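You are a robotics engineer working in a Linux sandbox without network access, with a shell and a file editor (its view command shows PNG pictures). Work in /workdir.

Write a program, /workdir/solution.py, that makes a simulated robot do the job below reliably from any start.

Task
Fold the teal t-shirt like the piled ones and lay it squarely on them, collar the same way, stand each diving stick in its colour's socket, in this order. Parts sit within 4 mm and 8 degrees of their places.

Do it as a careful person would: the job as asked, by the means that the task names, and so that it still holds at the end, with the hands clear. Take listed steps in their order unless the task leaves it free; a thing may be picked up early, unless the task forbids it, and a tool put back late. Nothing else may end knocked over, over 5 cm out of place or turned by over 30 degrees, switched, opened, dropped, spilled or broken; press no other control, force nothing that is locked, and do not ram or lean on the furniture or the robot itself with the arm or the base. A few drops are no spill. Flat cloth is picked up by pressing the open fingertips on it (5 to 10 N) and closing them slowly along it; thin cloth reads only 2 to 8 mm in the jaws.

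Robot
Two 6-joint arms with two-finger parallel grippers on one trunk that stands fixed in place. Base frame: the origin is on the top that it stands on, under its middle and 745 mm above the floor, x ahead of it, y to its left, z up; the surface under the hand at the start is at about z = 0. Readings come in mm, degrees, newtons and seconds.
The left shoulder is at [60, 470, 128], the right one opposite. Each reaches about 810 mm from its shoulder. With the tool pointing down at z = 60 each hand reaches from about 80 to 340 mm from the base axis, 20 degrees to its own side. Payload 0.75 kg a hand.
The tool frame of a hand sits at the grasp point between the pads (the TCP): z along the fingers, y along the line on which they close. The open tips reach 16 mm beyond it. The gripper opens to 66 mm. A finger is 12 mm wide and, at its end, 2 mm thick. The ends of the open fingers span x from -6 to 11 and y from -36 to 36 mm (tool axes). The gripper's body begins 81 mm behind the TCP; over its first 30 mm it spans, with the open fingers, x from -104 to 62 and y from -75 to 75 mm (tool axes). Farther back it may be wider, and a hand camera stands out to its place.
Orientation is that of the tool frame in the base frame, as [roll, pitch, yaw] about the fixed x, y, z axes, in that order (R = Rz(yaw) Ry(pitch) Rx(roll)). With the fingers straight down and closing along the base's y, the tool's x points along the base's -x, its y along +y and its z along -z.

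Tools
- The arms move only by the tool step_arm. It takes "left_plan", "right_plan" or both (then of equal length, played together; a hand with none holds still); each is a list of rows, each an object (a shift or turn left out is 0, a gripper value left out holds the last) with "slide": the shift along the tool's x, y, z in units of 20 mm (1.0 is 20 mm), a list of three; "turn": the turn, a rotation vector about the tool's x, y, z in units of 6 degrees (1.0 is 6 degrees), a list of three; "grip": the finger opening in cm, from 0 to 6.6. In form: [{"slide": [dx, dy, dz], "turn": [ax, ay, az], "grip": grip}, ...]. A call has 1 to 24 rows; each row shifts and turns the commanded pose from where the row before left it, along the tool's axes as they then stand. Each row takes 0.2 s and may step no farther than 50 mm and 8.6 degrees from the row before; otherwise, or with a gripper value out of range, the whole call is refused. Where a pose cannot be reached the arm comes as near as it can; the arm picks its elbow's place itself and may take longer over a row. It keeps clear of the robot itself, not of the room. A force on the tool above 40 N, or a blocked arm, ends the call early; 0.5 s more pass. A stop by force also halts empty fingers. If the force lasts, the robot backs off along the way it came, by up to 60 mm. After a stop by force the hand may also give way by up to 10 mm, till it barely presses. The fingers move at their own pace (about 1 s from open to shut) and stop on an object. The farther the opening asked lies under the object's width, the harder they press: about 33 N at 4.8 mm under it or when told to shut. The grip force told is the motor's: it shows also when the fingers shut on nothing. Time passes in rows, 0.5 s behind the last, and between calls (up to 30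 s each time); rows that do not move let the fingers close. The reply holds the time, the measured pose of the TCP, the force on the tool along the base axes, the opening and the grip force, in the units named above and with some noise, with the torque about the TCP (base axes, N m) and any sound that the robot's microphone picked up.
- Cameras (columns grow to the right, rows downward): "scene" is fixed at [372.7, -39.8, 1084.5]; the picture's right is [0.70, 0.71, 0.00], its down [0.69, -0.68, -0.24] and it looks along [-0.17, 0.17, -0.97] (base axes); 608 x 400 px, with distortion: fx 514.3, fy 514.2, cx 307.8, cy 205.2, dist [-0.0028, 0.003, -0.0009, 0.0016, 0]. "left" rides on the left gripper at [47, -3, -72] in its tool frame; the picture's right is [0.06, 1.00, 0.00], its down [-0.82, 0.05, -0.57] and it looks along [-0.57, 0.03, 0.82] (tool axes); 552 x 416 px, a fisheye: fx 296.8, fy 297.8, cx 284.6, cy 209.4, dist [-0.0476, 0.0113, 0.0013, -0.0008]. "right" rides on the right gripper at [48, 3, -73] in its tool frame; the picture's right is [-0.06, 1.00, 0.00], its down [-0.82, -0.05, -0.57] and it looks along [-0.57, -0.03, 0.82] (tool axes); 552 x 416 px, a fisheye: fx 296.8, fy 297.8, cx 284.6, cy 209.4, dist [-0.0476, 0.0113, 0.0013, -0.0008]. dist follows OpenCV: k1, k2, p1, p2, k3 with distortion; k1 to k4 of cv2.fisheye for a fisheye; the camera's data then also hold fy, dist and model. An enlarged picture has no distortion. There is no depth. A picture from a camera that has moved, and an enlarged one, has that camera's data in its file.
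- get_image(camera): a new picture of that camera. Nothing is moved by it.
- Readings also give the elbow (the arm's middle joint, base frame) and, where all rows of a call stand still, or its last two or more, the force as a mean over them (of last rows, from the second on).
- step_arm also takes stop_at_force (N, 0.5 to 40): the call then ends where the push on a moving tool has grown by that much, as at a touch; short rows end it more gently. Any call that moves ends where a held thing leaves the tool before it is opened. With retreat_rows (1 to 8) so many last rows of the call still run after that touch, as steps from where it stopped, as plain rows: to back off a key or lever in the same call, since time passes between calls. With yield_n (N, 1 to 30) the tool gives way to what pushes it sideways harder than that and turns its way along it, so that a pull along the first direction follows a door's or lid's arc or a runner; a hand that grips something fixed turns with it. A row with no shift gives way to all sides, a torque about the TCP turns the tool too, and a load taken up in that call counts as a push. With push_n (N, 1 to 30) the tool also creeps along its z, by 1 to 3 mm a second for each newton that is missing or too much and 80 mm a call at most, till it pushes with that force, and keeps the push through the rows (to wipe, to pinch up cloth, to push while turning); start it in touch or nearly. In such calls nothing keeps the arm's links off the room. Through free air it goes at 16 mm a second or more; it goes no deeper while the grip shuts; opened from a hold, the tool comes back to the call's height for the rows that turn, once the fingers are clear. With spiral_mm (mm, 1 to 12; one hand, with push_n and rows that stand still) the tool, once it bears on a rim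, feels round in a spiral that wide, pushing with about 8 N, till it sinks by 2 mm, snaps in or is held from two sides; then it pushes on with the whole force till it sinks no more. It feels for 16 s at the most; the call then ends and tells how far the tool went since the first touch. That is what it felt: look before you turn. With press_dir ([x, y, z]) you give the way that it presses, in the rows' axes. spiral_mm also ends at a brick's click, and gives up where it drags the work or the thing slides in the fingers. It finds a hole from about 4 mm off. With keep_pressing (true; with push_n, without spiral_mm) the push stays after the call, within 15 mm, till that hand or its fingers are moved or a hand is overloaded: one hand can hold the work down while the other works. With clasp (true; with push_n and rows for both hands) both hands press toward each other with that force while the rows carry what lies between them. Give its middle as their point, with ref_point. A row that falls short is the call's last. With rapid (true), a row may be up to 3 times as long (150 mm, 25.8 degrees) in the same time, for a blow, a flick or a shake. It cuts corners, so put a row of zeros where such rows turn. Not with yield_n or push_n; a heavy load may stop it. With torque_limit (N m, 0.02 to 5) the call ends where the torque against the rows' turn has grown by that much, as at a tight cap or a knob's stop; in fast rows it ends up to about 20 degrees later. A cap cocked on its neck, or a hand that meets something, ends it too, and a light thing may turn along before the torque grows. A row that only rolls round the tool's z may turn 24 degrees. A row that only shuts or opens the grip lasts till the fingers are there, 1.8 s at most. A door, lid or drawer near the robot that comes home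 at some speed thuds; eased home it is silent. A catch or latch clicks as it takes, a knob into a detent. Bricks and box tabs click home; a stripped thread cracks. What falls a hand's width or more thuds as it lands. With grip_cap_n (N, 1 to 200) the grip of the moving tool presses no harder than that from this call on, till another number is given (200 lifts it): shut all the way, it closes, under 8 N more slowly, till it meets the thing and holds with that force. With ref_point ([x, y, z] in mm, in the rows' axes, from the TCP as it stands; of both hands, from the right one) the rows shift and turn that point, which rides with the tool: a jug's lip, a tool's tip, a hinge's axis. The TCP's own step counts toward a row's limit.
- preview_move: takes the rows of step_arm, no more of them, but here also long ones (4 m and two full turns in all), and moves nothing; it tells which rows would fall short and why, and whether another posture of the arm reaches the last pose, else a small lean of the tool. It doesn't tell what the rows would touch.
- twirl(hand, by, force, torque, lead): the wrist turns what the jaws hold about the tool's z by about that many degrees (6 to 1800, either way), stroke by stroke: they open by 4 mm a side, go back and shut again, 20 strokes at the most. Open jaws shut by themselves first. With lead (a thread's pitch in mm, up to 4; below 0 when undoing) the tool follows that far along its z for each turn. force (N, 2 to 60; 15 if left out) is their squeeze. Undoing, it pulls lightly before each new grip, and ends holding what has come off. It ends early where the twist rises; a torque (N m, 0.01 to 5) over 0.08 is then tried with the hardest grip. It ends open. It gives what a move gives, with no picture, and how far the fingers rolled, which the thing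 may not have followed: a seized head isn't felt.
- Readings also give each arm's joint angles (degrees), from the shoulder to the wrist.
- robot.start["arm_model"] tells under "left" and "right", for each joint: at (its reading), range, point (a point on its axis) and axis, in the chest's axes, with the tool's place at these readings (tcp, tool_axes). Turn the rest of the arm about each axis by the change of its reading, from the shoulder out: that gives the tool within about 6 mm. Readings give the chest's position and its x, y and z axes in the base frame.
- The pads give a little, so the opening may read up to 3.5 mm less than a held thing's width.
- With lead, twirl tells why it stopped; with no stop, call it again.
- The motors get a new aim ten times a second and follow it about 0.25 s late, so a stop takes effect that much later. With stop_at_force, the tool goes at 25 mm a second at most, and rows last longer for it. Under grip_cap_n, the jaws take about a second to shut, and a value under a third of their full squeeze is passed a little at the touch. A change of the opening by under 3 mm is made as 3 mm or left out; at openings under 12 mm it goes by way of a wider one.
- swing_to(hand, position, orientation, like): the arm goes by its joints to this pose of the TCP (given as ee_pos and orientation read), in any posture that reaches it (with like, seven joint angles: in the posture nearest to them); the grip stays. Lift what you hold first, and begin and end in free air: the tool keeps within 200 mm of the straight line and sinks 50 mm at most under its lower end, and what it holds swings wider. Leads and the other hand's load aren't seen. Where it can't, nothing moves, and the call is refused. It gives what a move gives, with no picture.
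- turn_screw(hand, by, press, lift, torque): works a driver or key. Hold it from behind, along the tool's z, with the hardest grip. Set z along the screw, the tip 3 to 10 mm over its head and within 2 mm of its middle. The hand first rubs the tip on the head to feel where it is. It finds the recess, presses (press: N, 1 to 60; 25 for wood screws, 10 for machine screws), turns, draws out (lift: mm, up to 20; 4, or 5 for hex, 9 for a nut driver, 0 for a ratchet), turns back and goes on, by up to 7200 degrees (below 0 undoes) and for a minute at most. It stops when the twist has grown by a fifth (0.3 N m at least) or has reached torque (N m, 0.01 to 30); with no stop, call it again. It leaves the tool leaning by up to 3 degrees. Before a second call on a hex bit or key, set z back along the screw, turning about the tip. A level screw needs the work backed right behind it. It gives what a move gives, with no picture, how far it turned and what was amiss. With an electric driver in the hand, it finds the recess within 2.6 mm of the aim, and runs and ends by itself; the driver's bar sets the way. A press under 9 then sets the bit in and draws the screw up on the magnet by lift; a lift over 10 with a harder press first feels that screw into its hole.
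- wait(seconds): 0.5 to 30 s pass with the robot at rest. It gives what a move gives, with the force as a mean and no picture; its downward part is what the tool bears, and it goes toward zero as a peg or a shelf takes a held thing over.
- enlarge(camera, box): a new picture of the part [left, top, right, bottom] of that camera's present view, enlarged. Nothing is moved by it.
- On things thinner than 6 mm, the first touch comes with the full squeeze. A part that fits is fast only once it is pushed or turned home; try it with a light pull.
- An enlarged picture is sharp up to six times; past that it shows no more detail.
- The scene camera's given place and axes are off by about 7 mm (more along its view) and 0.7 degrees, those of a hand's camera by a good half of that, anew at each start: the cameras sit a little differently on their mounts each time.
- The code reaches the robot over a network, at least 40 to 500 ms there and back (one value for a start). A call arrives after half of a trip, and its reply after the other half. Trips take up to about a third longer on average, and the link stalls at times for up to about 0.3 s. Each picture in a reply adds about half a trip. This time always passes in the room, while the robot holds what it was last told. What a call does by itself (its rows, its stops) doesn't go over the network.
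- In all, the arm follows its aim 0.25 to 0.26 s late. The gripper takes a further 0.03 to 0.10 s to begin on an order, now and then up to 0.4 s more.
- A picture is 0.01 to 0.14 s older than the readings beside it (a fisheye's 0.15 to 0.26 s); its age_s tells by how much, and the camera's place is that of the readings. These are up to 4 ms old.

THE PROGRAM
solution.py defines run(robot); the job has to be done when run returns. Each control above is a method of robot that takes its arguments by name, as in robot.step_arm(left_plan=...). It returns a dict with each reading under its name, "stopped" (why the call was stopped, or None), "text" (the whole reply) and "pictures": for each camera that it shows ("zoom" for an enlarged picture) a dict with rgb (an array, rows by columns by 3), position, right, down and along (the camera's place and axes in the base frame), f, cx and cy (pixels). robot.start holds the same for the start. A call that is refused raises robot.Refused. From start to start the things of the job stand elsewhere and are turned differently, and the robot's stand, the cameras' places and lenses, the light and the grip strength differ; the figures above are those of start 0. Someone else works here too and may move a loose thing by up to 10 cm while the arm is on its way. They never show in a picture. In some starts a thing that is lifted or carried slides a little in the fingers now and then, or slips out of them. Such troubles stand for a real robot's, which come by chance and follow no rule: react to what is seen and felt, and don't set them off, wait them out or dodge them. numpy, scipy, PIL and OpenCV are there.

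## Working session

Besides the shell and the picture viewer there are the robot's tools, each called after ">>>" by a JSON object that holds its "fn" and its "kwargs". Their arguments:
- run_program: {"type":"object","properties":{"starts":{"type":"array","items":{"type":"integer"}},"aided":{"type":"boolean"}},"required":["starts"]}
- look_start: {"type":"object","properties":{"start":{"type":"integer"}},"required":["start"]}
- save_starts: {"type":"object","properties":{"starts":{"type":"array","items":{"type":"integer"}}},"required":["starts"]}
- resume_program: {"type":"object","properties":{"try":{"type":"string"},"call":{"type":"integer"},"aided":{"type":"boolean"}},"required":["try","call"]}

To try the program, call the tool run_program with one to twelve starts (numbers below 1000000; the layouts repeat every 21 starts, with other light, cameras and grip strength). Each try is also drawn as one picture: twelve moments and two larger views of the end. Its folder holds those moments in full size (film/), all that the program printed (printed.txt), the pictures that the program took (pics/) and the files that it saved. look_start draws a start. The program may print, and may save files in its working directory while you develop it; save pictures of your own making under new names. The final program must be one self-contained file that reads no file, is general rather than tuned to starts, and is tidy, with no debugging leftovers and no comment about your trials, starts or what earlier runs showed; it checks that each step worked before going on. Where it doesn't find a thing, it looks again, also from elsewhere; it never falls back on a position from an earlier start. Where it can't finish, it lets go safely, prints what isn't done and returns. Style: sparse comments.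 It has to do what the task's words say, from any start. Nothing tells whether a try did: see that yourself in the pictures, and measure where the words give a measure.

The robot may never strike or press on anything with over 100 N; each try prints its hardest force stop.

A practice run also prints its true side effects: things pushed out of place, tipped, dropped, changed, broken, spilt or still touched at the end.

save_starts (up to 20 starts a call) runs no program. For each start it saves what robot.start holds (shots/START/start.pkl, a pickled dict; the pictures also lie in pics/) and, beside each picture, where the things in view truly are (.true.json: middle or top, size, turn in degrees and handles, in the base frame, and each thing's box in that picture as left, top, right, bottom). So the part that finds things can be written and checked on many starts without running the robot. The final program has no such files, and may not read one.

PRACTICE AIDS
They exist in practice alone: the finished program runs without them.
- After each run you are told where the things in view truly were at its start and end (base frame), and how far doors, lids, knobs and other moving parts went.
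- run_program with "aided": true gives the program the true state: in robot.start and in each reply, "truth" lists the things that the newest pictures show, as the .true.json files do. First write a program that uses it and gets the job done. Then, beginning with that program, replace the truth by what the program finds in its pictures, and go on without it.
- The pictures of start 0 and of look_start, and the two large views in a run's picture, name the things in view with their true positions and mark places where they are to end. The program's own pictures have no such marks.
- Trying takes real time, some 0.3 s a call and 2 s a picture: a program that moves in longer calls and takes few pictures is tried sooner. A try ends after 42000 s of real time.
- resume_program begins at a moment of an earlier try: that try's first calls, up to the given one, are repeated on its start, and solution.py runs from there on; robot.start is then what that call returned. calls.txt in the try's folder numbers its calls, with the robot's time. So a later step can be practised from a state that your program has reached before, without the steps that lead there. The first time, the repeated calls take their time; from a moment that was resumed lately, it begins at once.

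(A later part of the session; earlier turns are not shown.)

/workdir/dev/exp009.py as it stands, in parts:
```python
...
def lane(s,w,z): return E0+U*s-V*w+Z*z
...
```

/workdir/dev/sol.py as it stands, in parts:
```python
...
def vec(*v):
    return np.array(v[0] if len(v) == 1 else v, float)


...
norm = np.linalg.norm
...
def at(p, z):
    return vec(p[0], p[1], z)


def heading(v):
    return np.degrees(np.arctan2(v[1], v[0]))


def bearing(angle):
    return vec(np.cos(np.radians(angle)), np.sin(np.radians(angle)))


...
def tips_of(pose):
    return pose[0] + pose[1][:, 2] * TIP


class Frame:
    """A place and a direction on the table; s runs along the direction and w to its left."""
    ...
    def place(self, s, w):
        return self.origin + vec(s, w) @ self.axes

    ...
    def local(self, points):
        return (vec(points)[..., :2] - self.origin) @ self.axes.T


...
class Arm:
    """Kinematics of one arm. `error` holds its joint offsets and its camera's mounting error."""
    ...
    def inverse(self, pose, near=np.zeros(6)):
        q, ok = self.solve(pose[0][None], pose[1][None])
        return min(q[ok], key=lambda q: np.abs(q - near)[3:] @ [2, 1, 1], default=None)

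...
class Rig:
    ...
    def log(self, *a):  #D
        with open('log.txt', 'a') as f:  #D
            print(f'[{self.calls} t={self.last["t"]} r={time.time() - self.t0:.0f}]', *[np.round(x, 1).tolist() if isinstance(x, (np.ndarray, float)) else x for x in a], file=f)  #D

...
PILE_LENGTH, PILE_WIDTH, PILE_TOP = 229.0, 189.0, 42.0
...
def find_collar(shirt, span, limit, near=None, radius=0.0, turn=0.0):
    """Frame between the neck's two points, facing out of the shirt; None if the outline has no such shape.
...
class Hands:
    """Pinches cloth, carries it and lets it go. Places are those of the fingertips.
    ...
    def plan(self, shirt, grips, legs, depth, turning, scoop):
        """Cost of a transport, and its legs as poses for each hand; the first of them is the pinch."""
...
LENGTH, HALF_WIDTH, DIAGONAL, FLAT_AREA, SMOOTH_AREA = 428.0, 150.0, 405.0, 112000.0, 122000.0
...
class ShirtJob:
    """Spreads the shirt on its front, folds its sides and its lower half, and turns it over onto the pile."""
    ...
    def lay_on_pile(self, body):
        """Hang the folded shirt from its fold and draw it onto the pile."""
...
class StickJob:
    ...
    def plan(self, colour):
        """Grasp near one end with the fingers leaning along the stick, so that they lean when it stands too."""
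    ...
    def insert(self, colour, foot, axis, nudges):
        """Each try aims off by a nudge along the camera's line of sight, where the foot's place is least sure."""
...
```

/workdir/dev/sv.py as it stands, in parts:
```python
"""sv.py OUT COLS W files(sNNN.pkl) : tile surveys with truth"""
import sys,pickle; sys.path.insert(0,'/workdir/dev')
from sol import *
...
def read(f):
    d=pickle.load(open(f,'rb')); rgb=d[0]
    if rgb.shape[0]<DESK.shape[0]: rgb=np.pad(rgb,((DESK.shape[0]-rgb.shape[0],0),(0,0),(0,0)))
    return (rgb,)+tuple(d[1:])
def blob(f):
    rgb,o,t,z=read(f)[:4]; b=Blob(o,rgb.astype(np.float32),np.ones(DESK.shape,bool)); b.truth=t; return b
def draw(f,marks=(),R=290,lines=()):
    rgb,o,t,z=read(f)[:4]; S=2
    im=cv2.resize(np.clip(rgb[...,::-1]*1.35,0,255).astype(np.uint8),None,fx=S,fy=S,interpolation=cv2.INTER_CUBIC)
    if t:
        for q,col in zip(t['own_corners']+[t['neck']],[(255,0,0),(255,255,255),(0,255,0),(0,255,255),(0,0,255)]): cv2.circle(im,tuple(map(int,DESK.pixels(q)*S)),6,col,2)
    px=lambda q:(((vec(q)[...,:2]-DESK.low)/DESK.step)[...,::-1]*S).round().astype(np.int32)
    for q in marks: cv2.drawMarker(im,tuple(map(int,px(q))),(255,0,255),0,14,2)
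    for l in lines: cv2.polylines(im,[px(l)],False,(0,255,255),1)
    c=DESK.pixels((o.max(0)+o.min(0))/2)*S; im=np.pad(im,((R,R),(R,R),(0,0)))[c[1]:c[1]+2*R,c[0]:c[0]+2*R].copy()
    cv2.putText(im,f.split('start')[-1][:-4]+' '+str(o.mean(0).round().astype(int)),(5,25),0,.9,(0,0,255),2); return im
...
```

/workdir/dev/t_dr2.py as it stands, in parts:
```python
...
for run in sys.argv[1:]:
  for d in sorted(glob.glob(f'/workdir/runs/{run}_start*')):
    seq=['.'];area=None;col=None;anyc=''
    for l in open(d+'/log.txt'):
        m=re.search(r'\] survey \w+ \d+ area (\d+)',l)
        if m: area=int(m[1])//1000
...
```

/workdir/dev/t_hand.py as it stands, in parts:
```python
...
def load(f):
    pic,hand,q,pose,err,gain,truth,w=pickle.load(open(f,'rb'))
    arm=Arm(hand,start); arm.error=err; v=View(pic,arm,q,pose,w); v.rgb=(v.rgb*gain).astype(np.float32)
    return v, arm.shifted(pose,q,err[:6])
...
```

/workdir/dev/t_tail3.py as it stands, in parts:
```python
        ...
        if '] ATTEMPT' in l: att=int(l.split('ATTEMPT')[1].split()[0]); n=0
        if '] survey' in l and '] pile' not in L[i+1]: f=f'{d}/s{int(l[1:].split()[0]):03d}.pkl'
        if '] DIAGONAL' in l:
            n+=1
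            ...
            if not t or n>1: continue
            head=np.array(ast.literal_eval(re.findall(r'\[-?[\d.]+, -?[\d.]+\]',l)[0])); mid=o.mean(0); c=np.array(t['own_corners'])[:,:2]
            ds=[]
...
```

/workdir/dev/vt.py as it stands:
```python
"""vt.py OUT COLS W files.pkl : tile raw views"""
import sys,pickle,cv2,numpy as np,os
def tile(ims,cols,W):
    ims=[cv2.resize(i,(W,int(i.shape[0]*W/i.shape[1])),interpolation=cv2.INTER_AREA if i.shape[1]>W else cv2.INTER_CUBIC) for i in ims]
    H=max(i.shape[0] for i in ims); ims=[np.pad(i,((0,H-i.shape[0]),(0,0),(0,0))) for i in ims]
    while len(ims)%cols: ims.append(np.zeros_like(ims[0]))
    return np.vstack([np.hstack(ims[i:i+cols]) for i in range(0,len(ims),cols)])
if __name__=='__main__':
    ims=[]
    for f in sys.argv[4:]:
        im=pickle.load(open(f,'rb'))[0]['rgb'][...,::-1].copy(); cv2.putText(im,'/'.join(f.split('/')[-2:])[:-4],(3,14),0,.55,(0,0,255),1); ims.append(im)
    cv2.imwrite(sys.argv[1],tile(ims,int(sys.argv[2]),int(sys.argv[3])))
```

```bash
cd /workdir/dev; cat > t_lead.py <<'EOF'
import sys,glob,re,ast,os; sys.path.insert(0,'/workdir/dev')
from sv import *
for run in sys.argv[1:]:
  for d in sorted(glob.glob(f'/workdir/runs/{run}_start*')):
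    L=open(d+'/log.txt').read().split('\n'); seq=[]
    for i,l in enumerate(L):
        if '] survey' in l and '] pile' not in L[i+1]: f=f'{d}/s{int(l[1:].split()[0]):03d}.pkl'
        m=re.search(r'\] (ATTEMPT|DRAW|DIAGONAL|HEM|FOLD 1|UPSET|TROUBLE) ',l)
        if not m: continue
        k=m[1]
        if k in('DRAW','DIAGONAL','HEM'):
            t=read(f)[2]
            if not t: continue
            pts=np.array(t['own_corners']+[t['neck']])[:,:2]
            def nm(p):
                g=norm(pts-p,axis=1)-[0,0,0,0,40]; j=g.argmin(); return 'baABN'[j] if g[j]<35 else '?'
            ps=[np.array(ast.literal_eval(x)) for x in re.findall(r'\[-?[\d.]+, -?[\d.]+\]',l)]
            seq.append({'DRAW':'d','DIAGONAL':'x','HEM':'H'}[k]+'('+''.join(nm(p) for p in ps[:1 if k=='DRAW' else 2])+')')
        elif k=='FOLD 1':
            if seq[-1]!='F': seq.append('F')
        else: seq.append({'ATTEMPT':'|','UPSET':'U','TROUBLE':'T'}[k])
    s=' '.join(seq).replace('| d(N) x(Nb) H(ab) F','OK')
    if len(s)>8: print(run,d[-3:],s)
EOF
python t_lead.py 023 024 025 026
```

```text
023 189 OK | d(N) d(N) x(Nb) H(ab) F
023 191 OK U | d(?) x(?a) d(a) x(a?) d(N) x(Nb) d(N) x(N?) d(?) x(?A) d(A) x(AB) T
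023 192 | d(N) x(Nb) d(N) x(Nb) H(ab) U d(N) x(aB) H(NB) d(?) x(?B) d(N) x(Na) d(N) x(Na) d(a) x(aB) H(NB) U d(N) x(Nb) d(N) x(Nb) d(b) x(bA) d(A) x(AB) d(?) x(A?) T T
023 194 OK U F | d(a) x(Na) H(ba) d(N) x(Na) H(ba) d(N) x(Nb) H(ba) H(ba) H(ba) d(a) x(aN) T
023 198 OK U | d(?) x(?A) d(A) x(AB) H(bB) d(N) x(Na) H(ba) U d(N) x(Nb) d(N) x(Nb) d(N) x(Nb) T
023 199 | d(N) x(N?) d(N) x(Nb) U d(N) x(Nb) d(b) x(?N) d(N) x(?a) H(ba) d(N) x(Na) d(N) x(Na) T
023 201 | d(N) x(Nb) H(ab) U H(ab) U H(ab) U d(N) x(Nb) U d(N) x(Nb) U d(N) x(Nb) U d(N) x(Na) H(ba) d(N) x(Na) H(ba) T
023 202 OK | d(N) x(N?) d(N) x(N?) d(?) x(?A) d(A) x(A?) H(ab) F
023 204 OK | d(N) x(Na) H(ba) d(N) x(Na) H(ba) H(ba) H(ba) d(b) x(bA) H(NA) d(N) x(Nb) H(ab) F
023 205 OK | d(N) x(N?) H(??) d(B) x(N?) d(N) x(N?) H(??) H(??) H(??) d(N) x(N?) U d(N) x(N?) U T T
023 206 | d(N) x(Nb) d(N) x(Nb) U d(N) x(Nb) U d(N) x(Nb) H(??) d(?) x(Ab) d(A) x(AB) d(B) x(B?) d(?) x(AB) d(B) x(Ba) d(a) x(aN) d(N) x(N?) d(?) x(?A) H(NA) T
023 208 OK | d(N) x(Na) H(b?) d(N) x(Na) d(N) x(Nb) d(b) x(bN) d(N) x(N?) H(??) F
024 211 OK | d(N) x(Na) x(Nb) H(?b) F T
024 213 OK U U U U | d(N) x(Nb) d(N) x(Nb) H(?b) U H(?b) F T T
024 214 OK | d(N) x(Na) x(Nb) H(ab) F T
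024 217 OK | d(N) x(Nb) d(N) x(N?) d(?) x(??) T
024 221 OK | d(N) x(Na) x(Nb) H(ab) H(ab) H(a?) F T
024 222 | d(N) x(Nb) H(a?) F T
024 224 OK | d(A) x(??) d(?) x(??) d(?) x(?B) T
024 227 OK | d(?) x(Na) x(Nb) H(ab) F T
024 230 OK | d(a) U d(a) x(aB) d(N) x(N?) x(Nb) H(ab) T
025 231 OK | d(N) x(?b) d(?) x(N?) d(?) x(?N) d(N) x(Nb) T
025 233 | d(N) x(Nb) U d(?) x(?a) d(?) x(??) d(?) x(AB) d(B) x(Ba) d(a) x(aN) d(N) x(Nb) U d(?) x(?A) T
025 236 OK | d(N) x(N?) d(N) x(Nb) d(b) x(bA) d(A) x(AB) T
025 239 OK | d(N) x(??) H(a?) F T
025 244 OK U | d(N) U d(?) U d(?) U d(?) U d(?) U d(?) U d(?) U d(?) U d(?) U d(?) U d(?) U d(?) U d(?) U d(?) U d(?) U d(?) U d(?) U d(?) U d(?) U d(?) U d(?) U d(?) U d(?) U d(?) U d(?) U d(?) U d(?) U d(?) U d(?) U d(?) U d(?) U d(?) U d(?) U d(?) U d(?) U d(?) U d(?) U d(?) U d(?) U d(?) U d(?) U d(?) U d(?) U d(?) U d(?) U d(?) U d(?) U d(?) U d(?) U d(?) U d(?) U d(?) U d(?) U d(?) U d(?) U d(?) U d(?) U d(?) U d(?) U d(?) U d(?) U d(?) U d(?) U d(?) U d(?) U d(?) U d(?) U d(?) U d(?) U d(?) U d(?) U d(?) U d(?) U d(?) U d(?) U T
025 246 | d(N) x(Nb) H(ab) H(ab) F T
025 248 | d(N) x(Nb) H(ab) H(ab) d(?) x(?B) d(?) x(??) d(B) x(BA) d(A) x(AB) d(?) x(?a) H(?a) T
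025 251 OK | d(N) d(?) x(Nb) d(?) x(N?) d(?) x(?B) T
026 252 OK | d(N) d(N) x(Na) H(ba) d(N) x(Nb) H(ab) F
026 253 OK | d(N) x(N?) H(a?) H(??) d(?) x(??) d(?) x(??) T
026 254 | d(N) x(Nb) U H(ab) F OK T
026 255 OK | d(N) x(Nb) d(?) x(aB) H(NB) H(NB) d(b) x(bN) T T
026 259 OK | d(N) d(N) x(Nb) H(ab) H(a?) F T
026 261 OK U U | d(?) U d(?) U d(?) U d(?) U d(?) U d(?) U d(?) U d(?) U d(B) U d(?) U d(?) U d(N) x(N?) T
026 263 OK | d(N) x(N?) H(??) U d(?) x(N?) H(??) U T
026 266 OK | d(N) x(Nb) d(N) x(N?) d(b) x(?A) H(NA) H(NA) T
026 269 OK | d(N) x(N?) U d(a) x(aN) H(BN) H(BN) d(B) x(BA) T T
```

```bash
cd /workdir/runs; awk '/ATTEMPT 1/{p=1} p' 025_start244/log.txt | grep -v -E "TRUE|nudged" | cut -c1-170 | sed -n '1,26p'; cd ../dev; cat > t_drift.py <<'EOF'
import sys,glob,re,ast,os; sys.path.insert(0,'/workdir/dev')
from sv import *
for run in sys.argv[1:]:
  for d in sorted(glob.glob(f'/workdir/runs/{run}_start*')):
    L=open(d+'/log.txt').read().split('\n'); pend=False
    for i,l in enumerate(L):
        m=re.search(r'\] lane (\[.*?\]) (\S+)',l)
        if m: lane=Frame(ast.literal_eval(m[1]),float(m[2]))
        if '] HEM ' in l: pend=True
        if '] UPSET' in l: pend=False
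        if '] survey' in l and pend:
            pend=False; rgb,o,t,z=read(f'{d}/s{int(l[1:].split()[0]):03d}.pkl')[:4]
            if not t: continue
            s,w=lane.local(o).T; mid=lambda x:(w[abs(s-x)<10].max()+w[abs(s-x)<10].min())/2
            n=lane.local(t['neck']); dr=mid(170)-mid(40)
            if n[0]<330 or abs(dr)>20: print(run,d[-3:],'neck',n.round(),'drift',round(dr))
EOF
python t_drift.py 023 025 026
```

```text
[210 t=370.3 r=6859] ATTEMPT 1
[210 t=370.3 r=6859] DRAW OUT right [99.5, 221.5] 139.0 lead [87.8, 211.0] collar 3.0756168 [1, 2] over True flipped True
[212 t=374.9 r=6875]   hover right [18.7, 60.1, 145.6] edge off 4.3938 shift [-2.8, 2.0]
[213 t=376.3 r=6892]    want right [106.4, 216.0, 49.2] at [107.8, 214.9, 49.2]
[214 t=379.2 r=7046] shut r:[115, 223, 46] F[0, -10, 6] w2.5 g4.8 
[215 t=380.2 r=7100] shut anew r:[114, 223, 46] F[2, 6, 9] w1.7 g33.2 
[216 t=382.6 r=7210] STOP r:[151, 125, 203] F[1, 8, 4] w0.0 g25.8 stopped in row 7 (right hand): the held thing left the tool; the commanded pose is now the measured one
[216 t=382.6 r=7210] SHORT 0 22 [[-196.0, 657.0, -283.0]] t: 382.6 left_ee_pos: [242.4, 332.0, 280.5] left_orientation: [-177.7, -1.3, 133.6] left_contact_force: [0.9, -0
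[216 t=382.6 r=7210] carried r:[151, 125, 203] F[1, 8, 4] w0.0 g25.8 stopped in row 7 (right hand): the held thing left the tool; the commanded pose is now the measured o
[218 t=385.4 r=7221] UPSET the shirt slipped out of the fingers
[224 t=393.4 r=7248] survey right 3 area 60440 cut 0
[224 t=393.4 r=7248] DRAW OUT left [327.3, 278.1] 37.2 lead None collar 3.5826886 [0, 0] over False flipped False
[226 t=397.0 r=7260]   hover left [1.7, 67.8, 68.7] edge off -79.51318 shift [-25.0, -70.5]
[227 t=398.5 r=7265] UPSET the shirt has been moved
[234 t=407.1 r=7294] survey right 3 area 60336 cut 0
[234 t=407.1 r=7294] DRAW OUT left [330.3, 277.5] 36.6 lead None collar 3.5711453 [0, 0] over False flipped False
[236 t=410.7 r=7305]   hover left [1.9, 68.2, 67.4] edge off -80.30078 shift [-28.8, -70.4]
[237 t=412.2 r=7311] UPSET the shirt has been moved
[244 t=420.8 r=7342] survey right 3 area 60572 cut 0
[244 t=420.8 r=7342] DRAW OUT left [329.5, 277.6] 36.7 lead None collar 3.6909187 [0, 0] over False flipped False
[246 t=424.3 r=7352]   hover left [1.7, 68.1, 67.5] edge off -80.30078 shift [-28.3, -71.9]
[247 t=425.9 r=7355] UPSET the shirt has been moved
[254 t=434.4 r=7381] survey right 3 area 60820 cut 0
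[254 t=434.4 r=7381] DRAW OUT left [331.4, 279.7] 36.7 lead None collar 3.6679897 [0, 0] over False flipped False
[256 t=438.0 r=7391]   hover left [1.8, 67.7, 66.8] edge off -82.362785 shift [-28.7, -74.3]
[257 t=439.4 r=7394] UPSET the shirt has been moved
023 192 neck [46. 89.] drift 18
023 198 neck [ 266. -155.] drift -10
023 204 neck [-13.  99.] drift 25
023 206 neck [ -1. 103.] drift 45
025 248 neck [253. 101.] drift -24
026 253 neck [361.  40.] drift 20
026 255 neck [ 13. 110.] drift 41
026 255 neck [ 13. 105.] drift 41
026 266 neck [ 0. 95.] drift 27
026 266 neck [-3. 93.] drift 31
026 269 neck [  17. -115.] drift -22
026 269 neck [  12. -131.] drift -27
```

```bash
cd /workdir/dev; cat > t_pl2.py <<'EOF'
"""t_pl2.py RUN:start.. : plans the transfer anew on a logged package; prints leans (twist,dip,side) and wrist joints"""
import sys,glob,re,ast,os,pickle,types; sys.path.insert(0,'/workdir/dev')
from sv import *
import sol
start=pickle.load(open(sorted(glob.glob('/workdir/shots/*/start.pkl'))[0],'rb'))
class R:
    arms={n:Arm(n,start) for n in('left','right')}
    def log(s,*a): pass
class Done(Exception): pass
for a in sys.argv[1:]:
    run,k=a.split(':'); d=f'/workdir/runs/{run}_start{k}'; L=open(d+'/log.txt').read().split('\n')
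    for i,l in enumerate(L):
        if '] survey' in l and '] pile' not in L[i+1]: f=f'{d}/s{int(l[1:].split()[0]):03d}.pkl'
        m=re.search(r'\] pile (\[.*?\]) (\S+) (\S+)',l)
        if m: pile=Frame(Frame(ast.literal_eval(m[1]),float(m[2])).place(-PILE_LENGTH/2+5,0),float(m[2]))
        m=re.search(r'\] lane (\[.*?\]) (\S+)',l)
        if m: lane=Frame(ast.literal_eval(m[1]),float(m[2]))
        if '] TRANSFER' in l: break
    else: continue
    j=ShirtJob.__new__(ShirtJob); j.rig=R(); j.left,j.right=R.arms['left'],R.arms['right']; j.pile=pile; j.shirt=blob(f); j.hands=Hands(j.rig,pile,vec(400,-200),560)
    c=find_collar(j.shirt,75,9,Frame(j.shirt.middle+bearing(lane.angle)*110,lane.angle),50,25)
    def tr(shirt,grips,legs,opening,depth,stride,turning,scoop):
        cost,st=j.hands.plan(shirt,grips,legs,depth,turning,scoop); ps={h:[p for s in st for p in s[h]] for h in grips}
        line=[heading(tips_of(a)-tips_of(b)) for a,b in zip(ps['left'],ps['right'])]
        print(k,'layout',int(k)%21,'cost',round(cost),'sep',round(norm(tips_of(ps['left'][0])-tips_of(ps['right'][0]))))
        for h in grips:
            tw=[round(np.degrees(np.arcsin(p[1][:,1]@at(bearing(a),0)))) for p,a in zip(ps[h],line)]
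            out=[round(np.degrees(np.arcsin(p[1][:,2]@at(bearing(a),0)))) for p,a in zip(ps[h],line)]
            fw=[round(np.degrees(np.arcsin(p[1][:,2]@at(bearing(a-90),0)))) for p,a in zip(ps[h],line)]
            n=len(tw); ix=[0,1,2,4,n//2,n-8,n-6,n-4,n-1]
            print('   ',h[0],'twist',[tw[i] for i in ix],'lean',[out[i] for i in ix],'fwd',[fw[i] for i in ix],'q0',R.arms[h].inverse(ps[h][0])[3:].round().astype(int).tolist())
        raise Done
    j.hands.transport=tr
    try: j.lay_on_pile(Frame(c.origin-bearing(c.angle)*LENGTH,c.angle))
    except Done: pass
    except Upset as e: print(k,e)
EOF
time python t_pl2.py 026:252 026:253 026:255 026:257 026:259 026:261 026:266 026:269 026:270 025:244 025:251 025:239
```

```text
252 layout 0 cost 75 sep 113
    l twist [15, -7, -12, -16, 0, 0, 0, 0, 12] lean [-19, -19, -32, -46, -20, -20, -20, -20, -15] fwd [28, 20, 20, 20, 0, 0, 0, 0, -40] q0 [-27, 41, 152]
    r twist [-45, -18, 0, 0, 0, -6, -9, -13, -6] lean [34, 39, 40, 28, 34, 31, 35, 37, 31] fwd [-6, 2, 0, 0, 0, -32, -31, -20, -32] q0 [50, 45, -155]
253 layout 1 cost 56 sep 123
    l twist [47, 24, 5, 2, 3, 9, 9, 9, -3] lean [-24, -27, -38, -52, -20, -18, -18, -18, -16] fwd [7, 7, 9, 6, -1, -21, -21, -21, -37] q0 [2, 54, 104]
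    r twist [13, 8, -3, -3, 4, 11, 4, 1, 4] lean [18, 13, 20, 20, 20, 17, 20, 10, 9] fwd [29, 17, 1, 1, -19, -39, -19, -20, -40] q0 [4, 4, 100]
255 layout 3 cost 71 sep 112
    l twist [33, 19, 2, -26, 4, 10, 10, 10, -2] lean [-31, -28, -27, -39, -20, -17, -17, -17, -15] fwd [12, 27, 32, 37, -1, -21, -21, -21, -37] q0 [16, 45, 87]
    r twist [42, 18, 11, -4, 3, 19, 3, 3, 10] lean [23, 26, 20, 20, 20, 29, 20, 20, 18] fwd [9, 9, -4, 1, -19, -38, -19, -19, -39] q0 [24, 24, 65]
257 layout 5 cost 55 sep 126
    l twist [-13, -2, 3, 3, 3, 3, 3, 3, 1] lean [-31, -30, -34, -40, -34, -34, -34, -28, -26] fwd [22, 14, 2, 2, 2, 2, 2, 1, -32] q0 [-37, 53, 7]
    r twist [17, 13, -1, -1, 3, 6, 3, 3, 18] lean [21, 15, 10, 10, 10, 8, 10, 10, 19] fwd [27, 16, 19, 19, 0, -20, 0, 0, -6] q0 [54, 31, 13]
259 layout 7 cost 85 sep 91
    l twist [49, 22, 4, -13, 5, 5, 5, 5, 5] lean [-32, -40, -52, -61, -20, -20, -20, -20, -22] fwd [-7, -1, 5, 16, -2, -2, -2, -2, -36] q0 [28, 62, 74]
    r twist [41, 10, -5, -5, 10, 11, 7, 7, -9] lean [33, 34, 35, 35, 34, 48, 34, 34, 20] fwd [-2, -6, 3, 3, -6, -16, -17, -17, -34] q0 [48, 42, 30]
261 layout 9 cost 196 sep 116
    l twist [29, 10, -16, -19, -1, -1, -1, -1, 2] lean [-29, -33, -46, -58, -20, -20, -20, -20, -10] fwd [14, 26, 21, 21, 0, 0, 0, 0, -20] q0 [-1, 52, 118]
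    r twist [1, -6, 1, 1, 8, 27, 8, 8, -4] lean [21, 19, 20, 20, 18, 25, 18, 18, 17] fwd [32, 20, 0, 0, -20, -29, -20, -20, -36] q0 [0, -5, 116]
266 layout 14 cost 62 sep 113
    l twist [45, 22, 3, -15, 0, 7, 7, 7, -5] lean [-24, -27, -38, -46, -20, -19, -19, -19, -17] fwd [8, 8, 11, 20, 0, -20, -20, -20, -36] q0 [9, 52, 88]
    r twist [45, 21, 15, 0, 0, 15, 6, 6, 6] lean [24, 27, 19, 20, 20, 19, 19, 19, 19] fwd [8, 8, -5, 0, 0, -5, -20, -20, -20] q0 [28, 28, 55]
269 layout 17 cost 97 sep 114
    l twist [25, -3, -3, -6, 1, 17, 8, 8, 2] lean [-28, -36, -36, -50, -21, -30, -19, -19, -12] fwd [17, 15, 15, 13, -18, -36, -38, -38, -39] q0 [-10, 36, 133]
    r twist [35, 27, 13, 6, 17, 70, 50, 17, 17] lean [31, 27, 25, 10, 30, 18, 22, 30, 30] fwd [10, 5, 12, -1, -23, -69, -44, -23, -23] q0 [55, 29, 24]
270 layout 18 cost 90 sep 81
    l twist [-10, 6, 6, 6, 6, 6, 6, 6, 0] lean [-42, -46, -52, -59, -46, -46, -46, -46, -35] fwd [19, 14, 5, 5, 5, 5, 5, 5, -28] q0 [-29, 36, -9]
    r twist [20, 9, 6, 6, 6, 35, 21, 17, 6] lean [36, 39, 35, 35, 35, 31, 43, 30, 21] fwd [17, 7, -4, -4, -4, -45, -25, -24, -37] q0 [62, 44, 4]
244 layout 13 cost 70 sep 119
    l twist [0, 11, 11, 15, 0, 0, 0, 0, -1] lean [-28, -32, -32, -42, -28, -28, -28, -28, -25] fwd [31, 20, 20, 20, 0, 0, 0, 0, -33] q0 [-41, 29, 2]
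    r twist [30, 22, 15, 0, 15, 43, 22, 13, 13] lean [30, 27, 19, 20, 19, 23, 26, 15, 15] fwd [13, 8, -5, 0, -5, -51, -40, -40, -40] q0 [56, 22, 31]
251 layout 20 cost 71 sep 136
    l twist [30, 11, 7, 3, 0, 7, 3, 3, 6] lean [-17, -14, -23, -38, -10, -19, -9, -9, -8] fwd [24, 17, 14, 11, 0, -20, -20, -20, -40] q0 [-25, 50, 144]
    r twist [30, 11, 0, 0, 0, 30, 15, 15, 15] lean [17, 14, 10, 10, 35, 42, 46, 46, 46] fwd [23, 17, 0, 0, 0, -23, -20, -20, -20] q0 [-2, 12, 94]
239 layout 8 cost 59 sep 122
    l twist [17, 6, 6, -12, 3, 9, 9, 9, -3] lean [-21, -38, -38, -47, -20, -18, -18, -18, -15] fwd [27, 9, 9, 18, -1, -21, -21, -21, -37] q0 [-26, 51, 154]
    r twist [28, 19, 12, -3, -3, 9, 4, 4, 4] lean [29, 26, 20, 20, 20, 34, 20, 20, 20] fwd [15, 9, -4, 1, 1, -18, -19, -19, -19] q0 [58, 25, 24]
real	1m16.322s
user	1m16.223s
sys	0m0.184s
```

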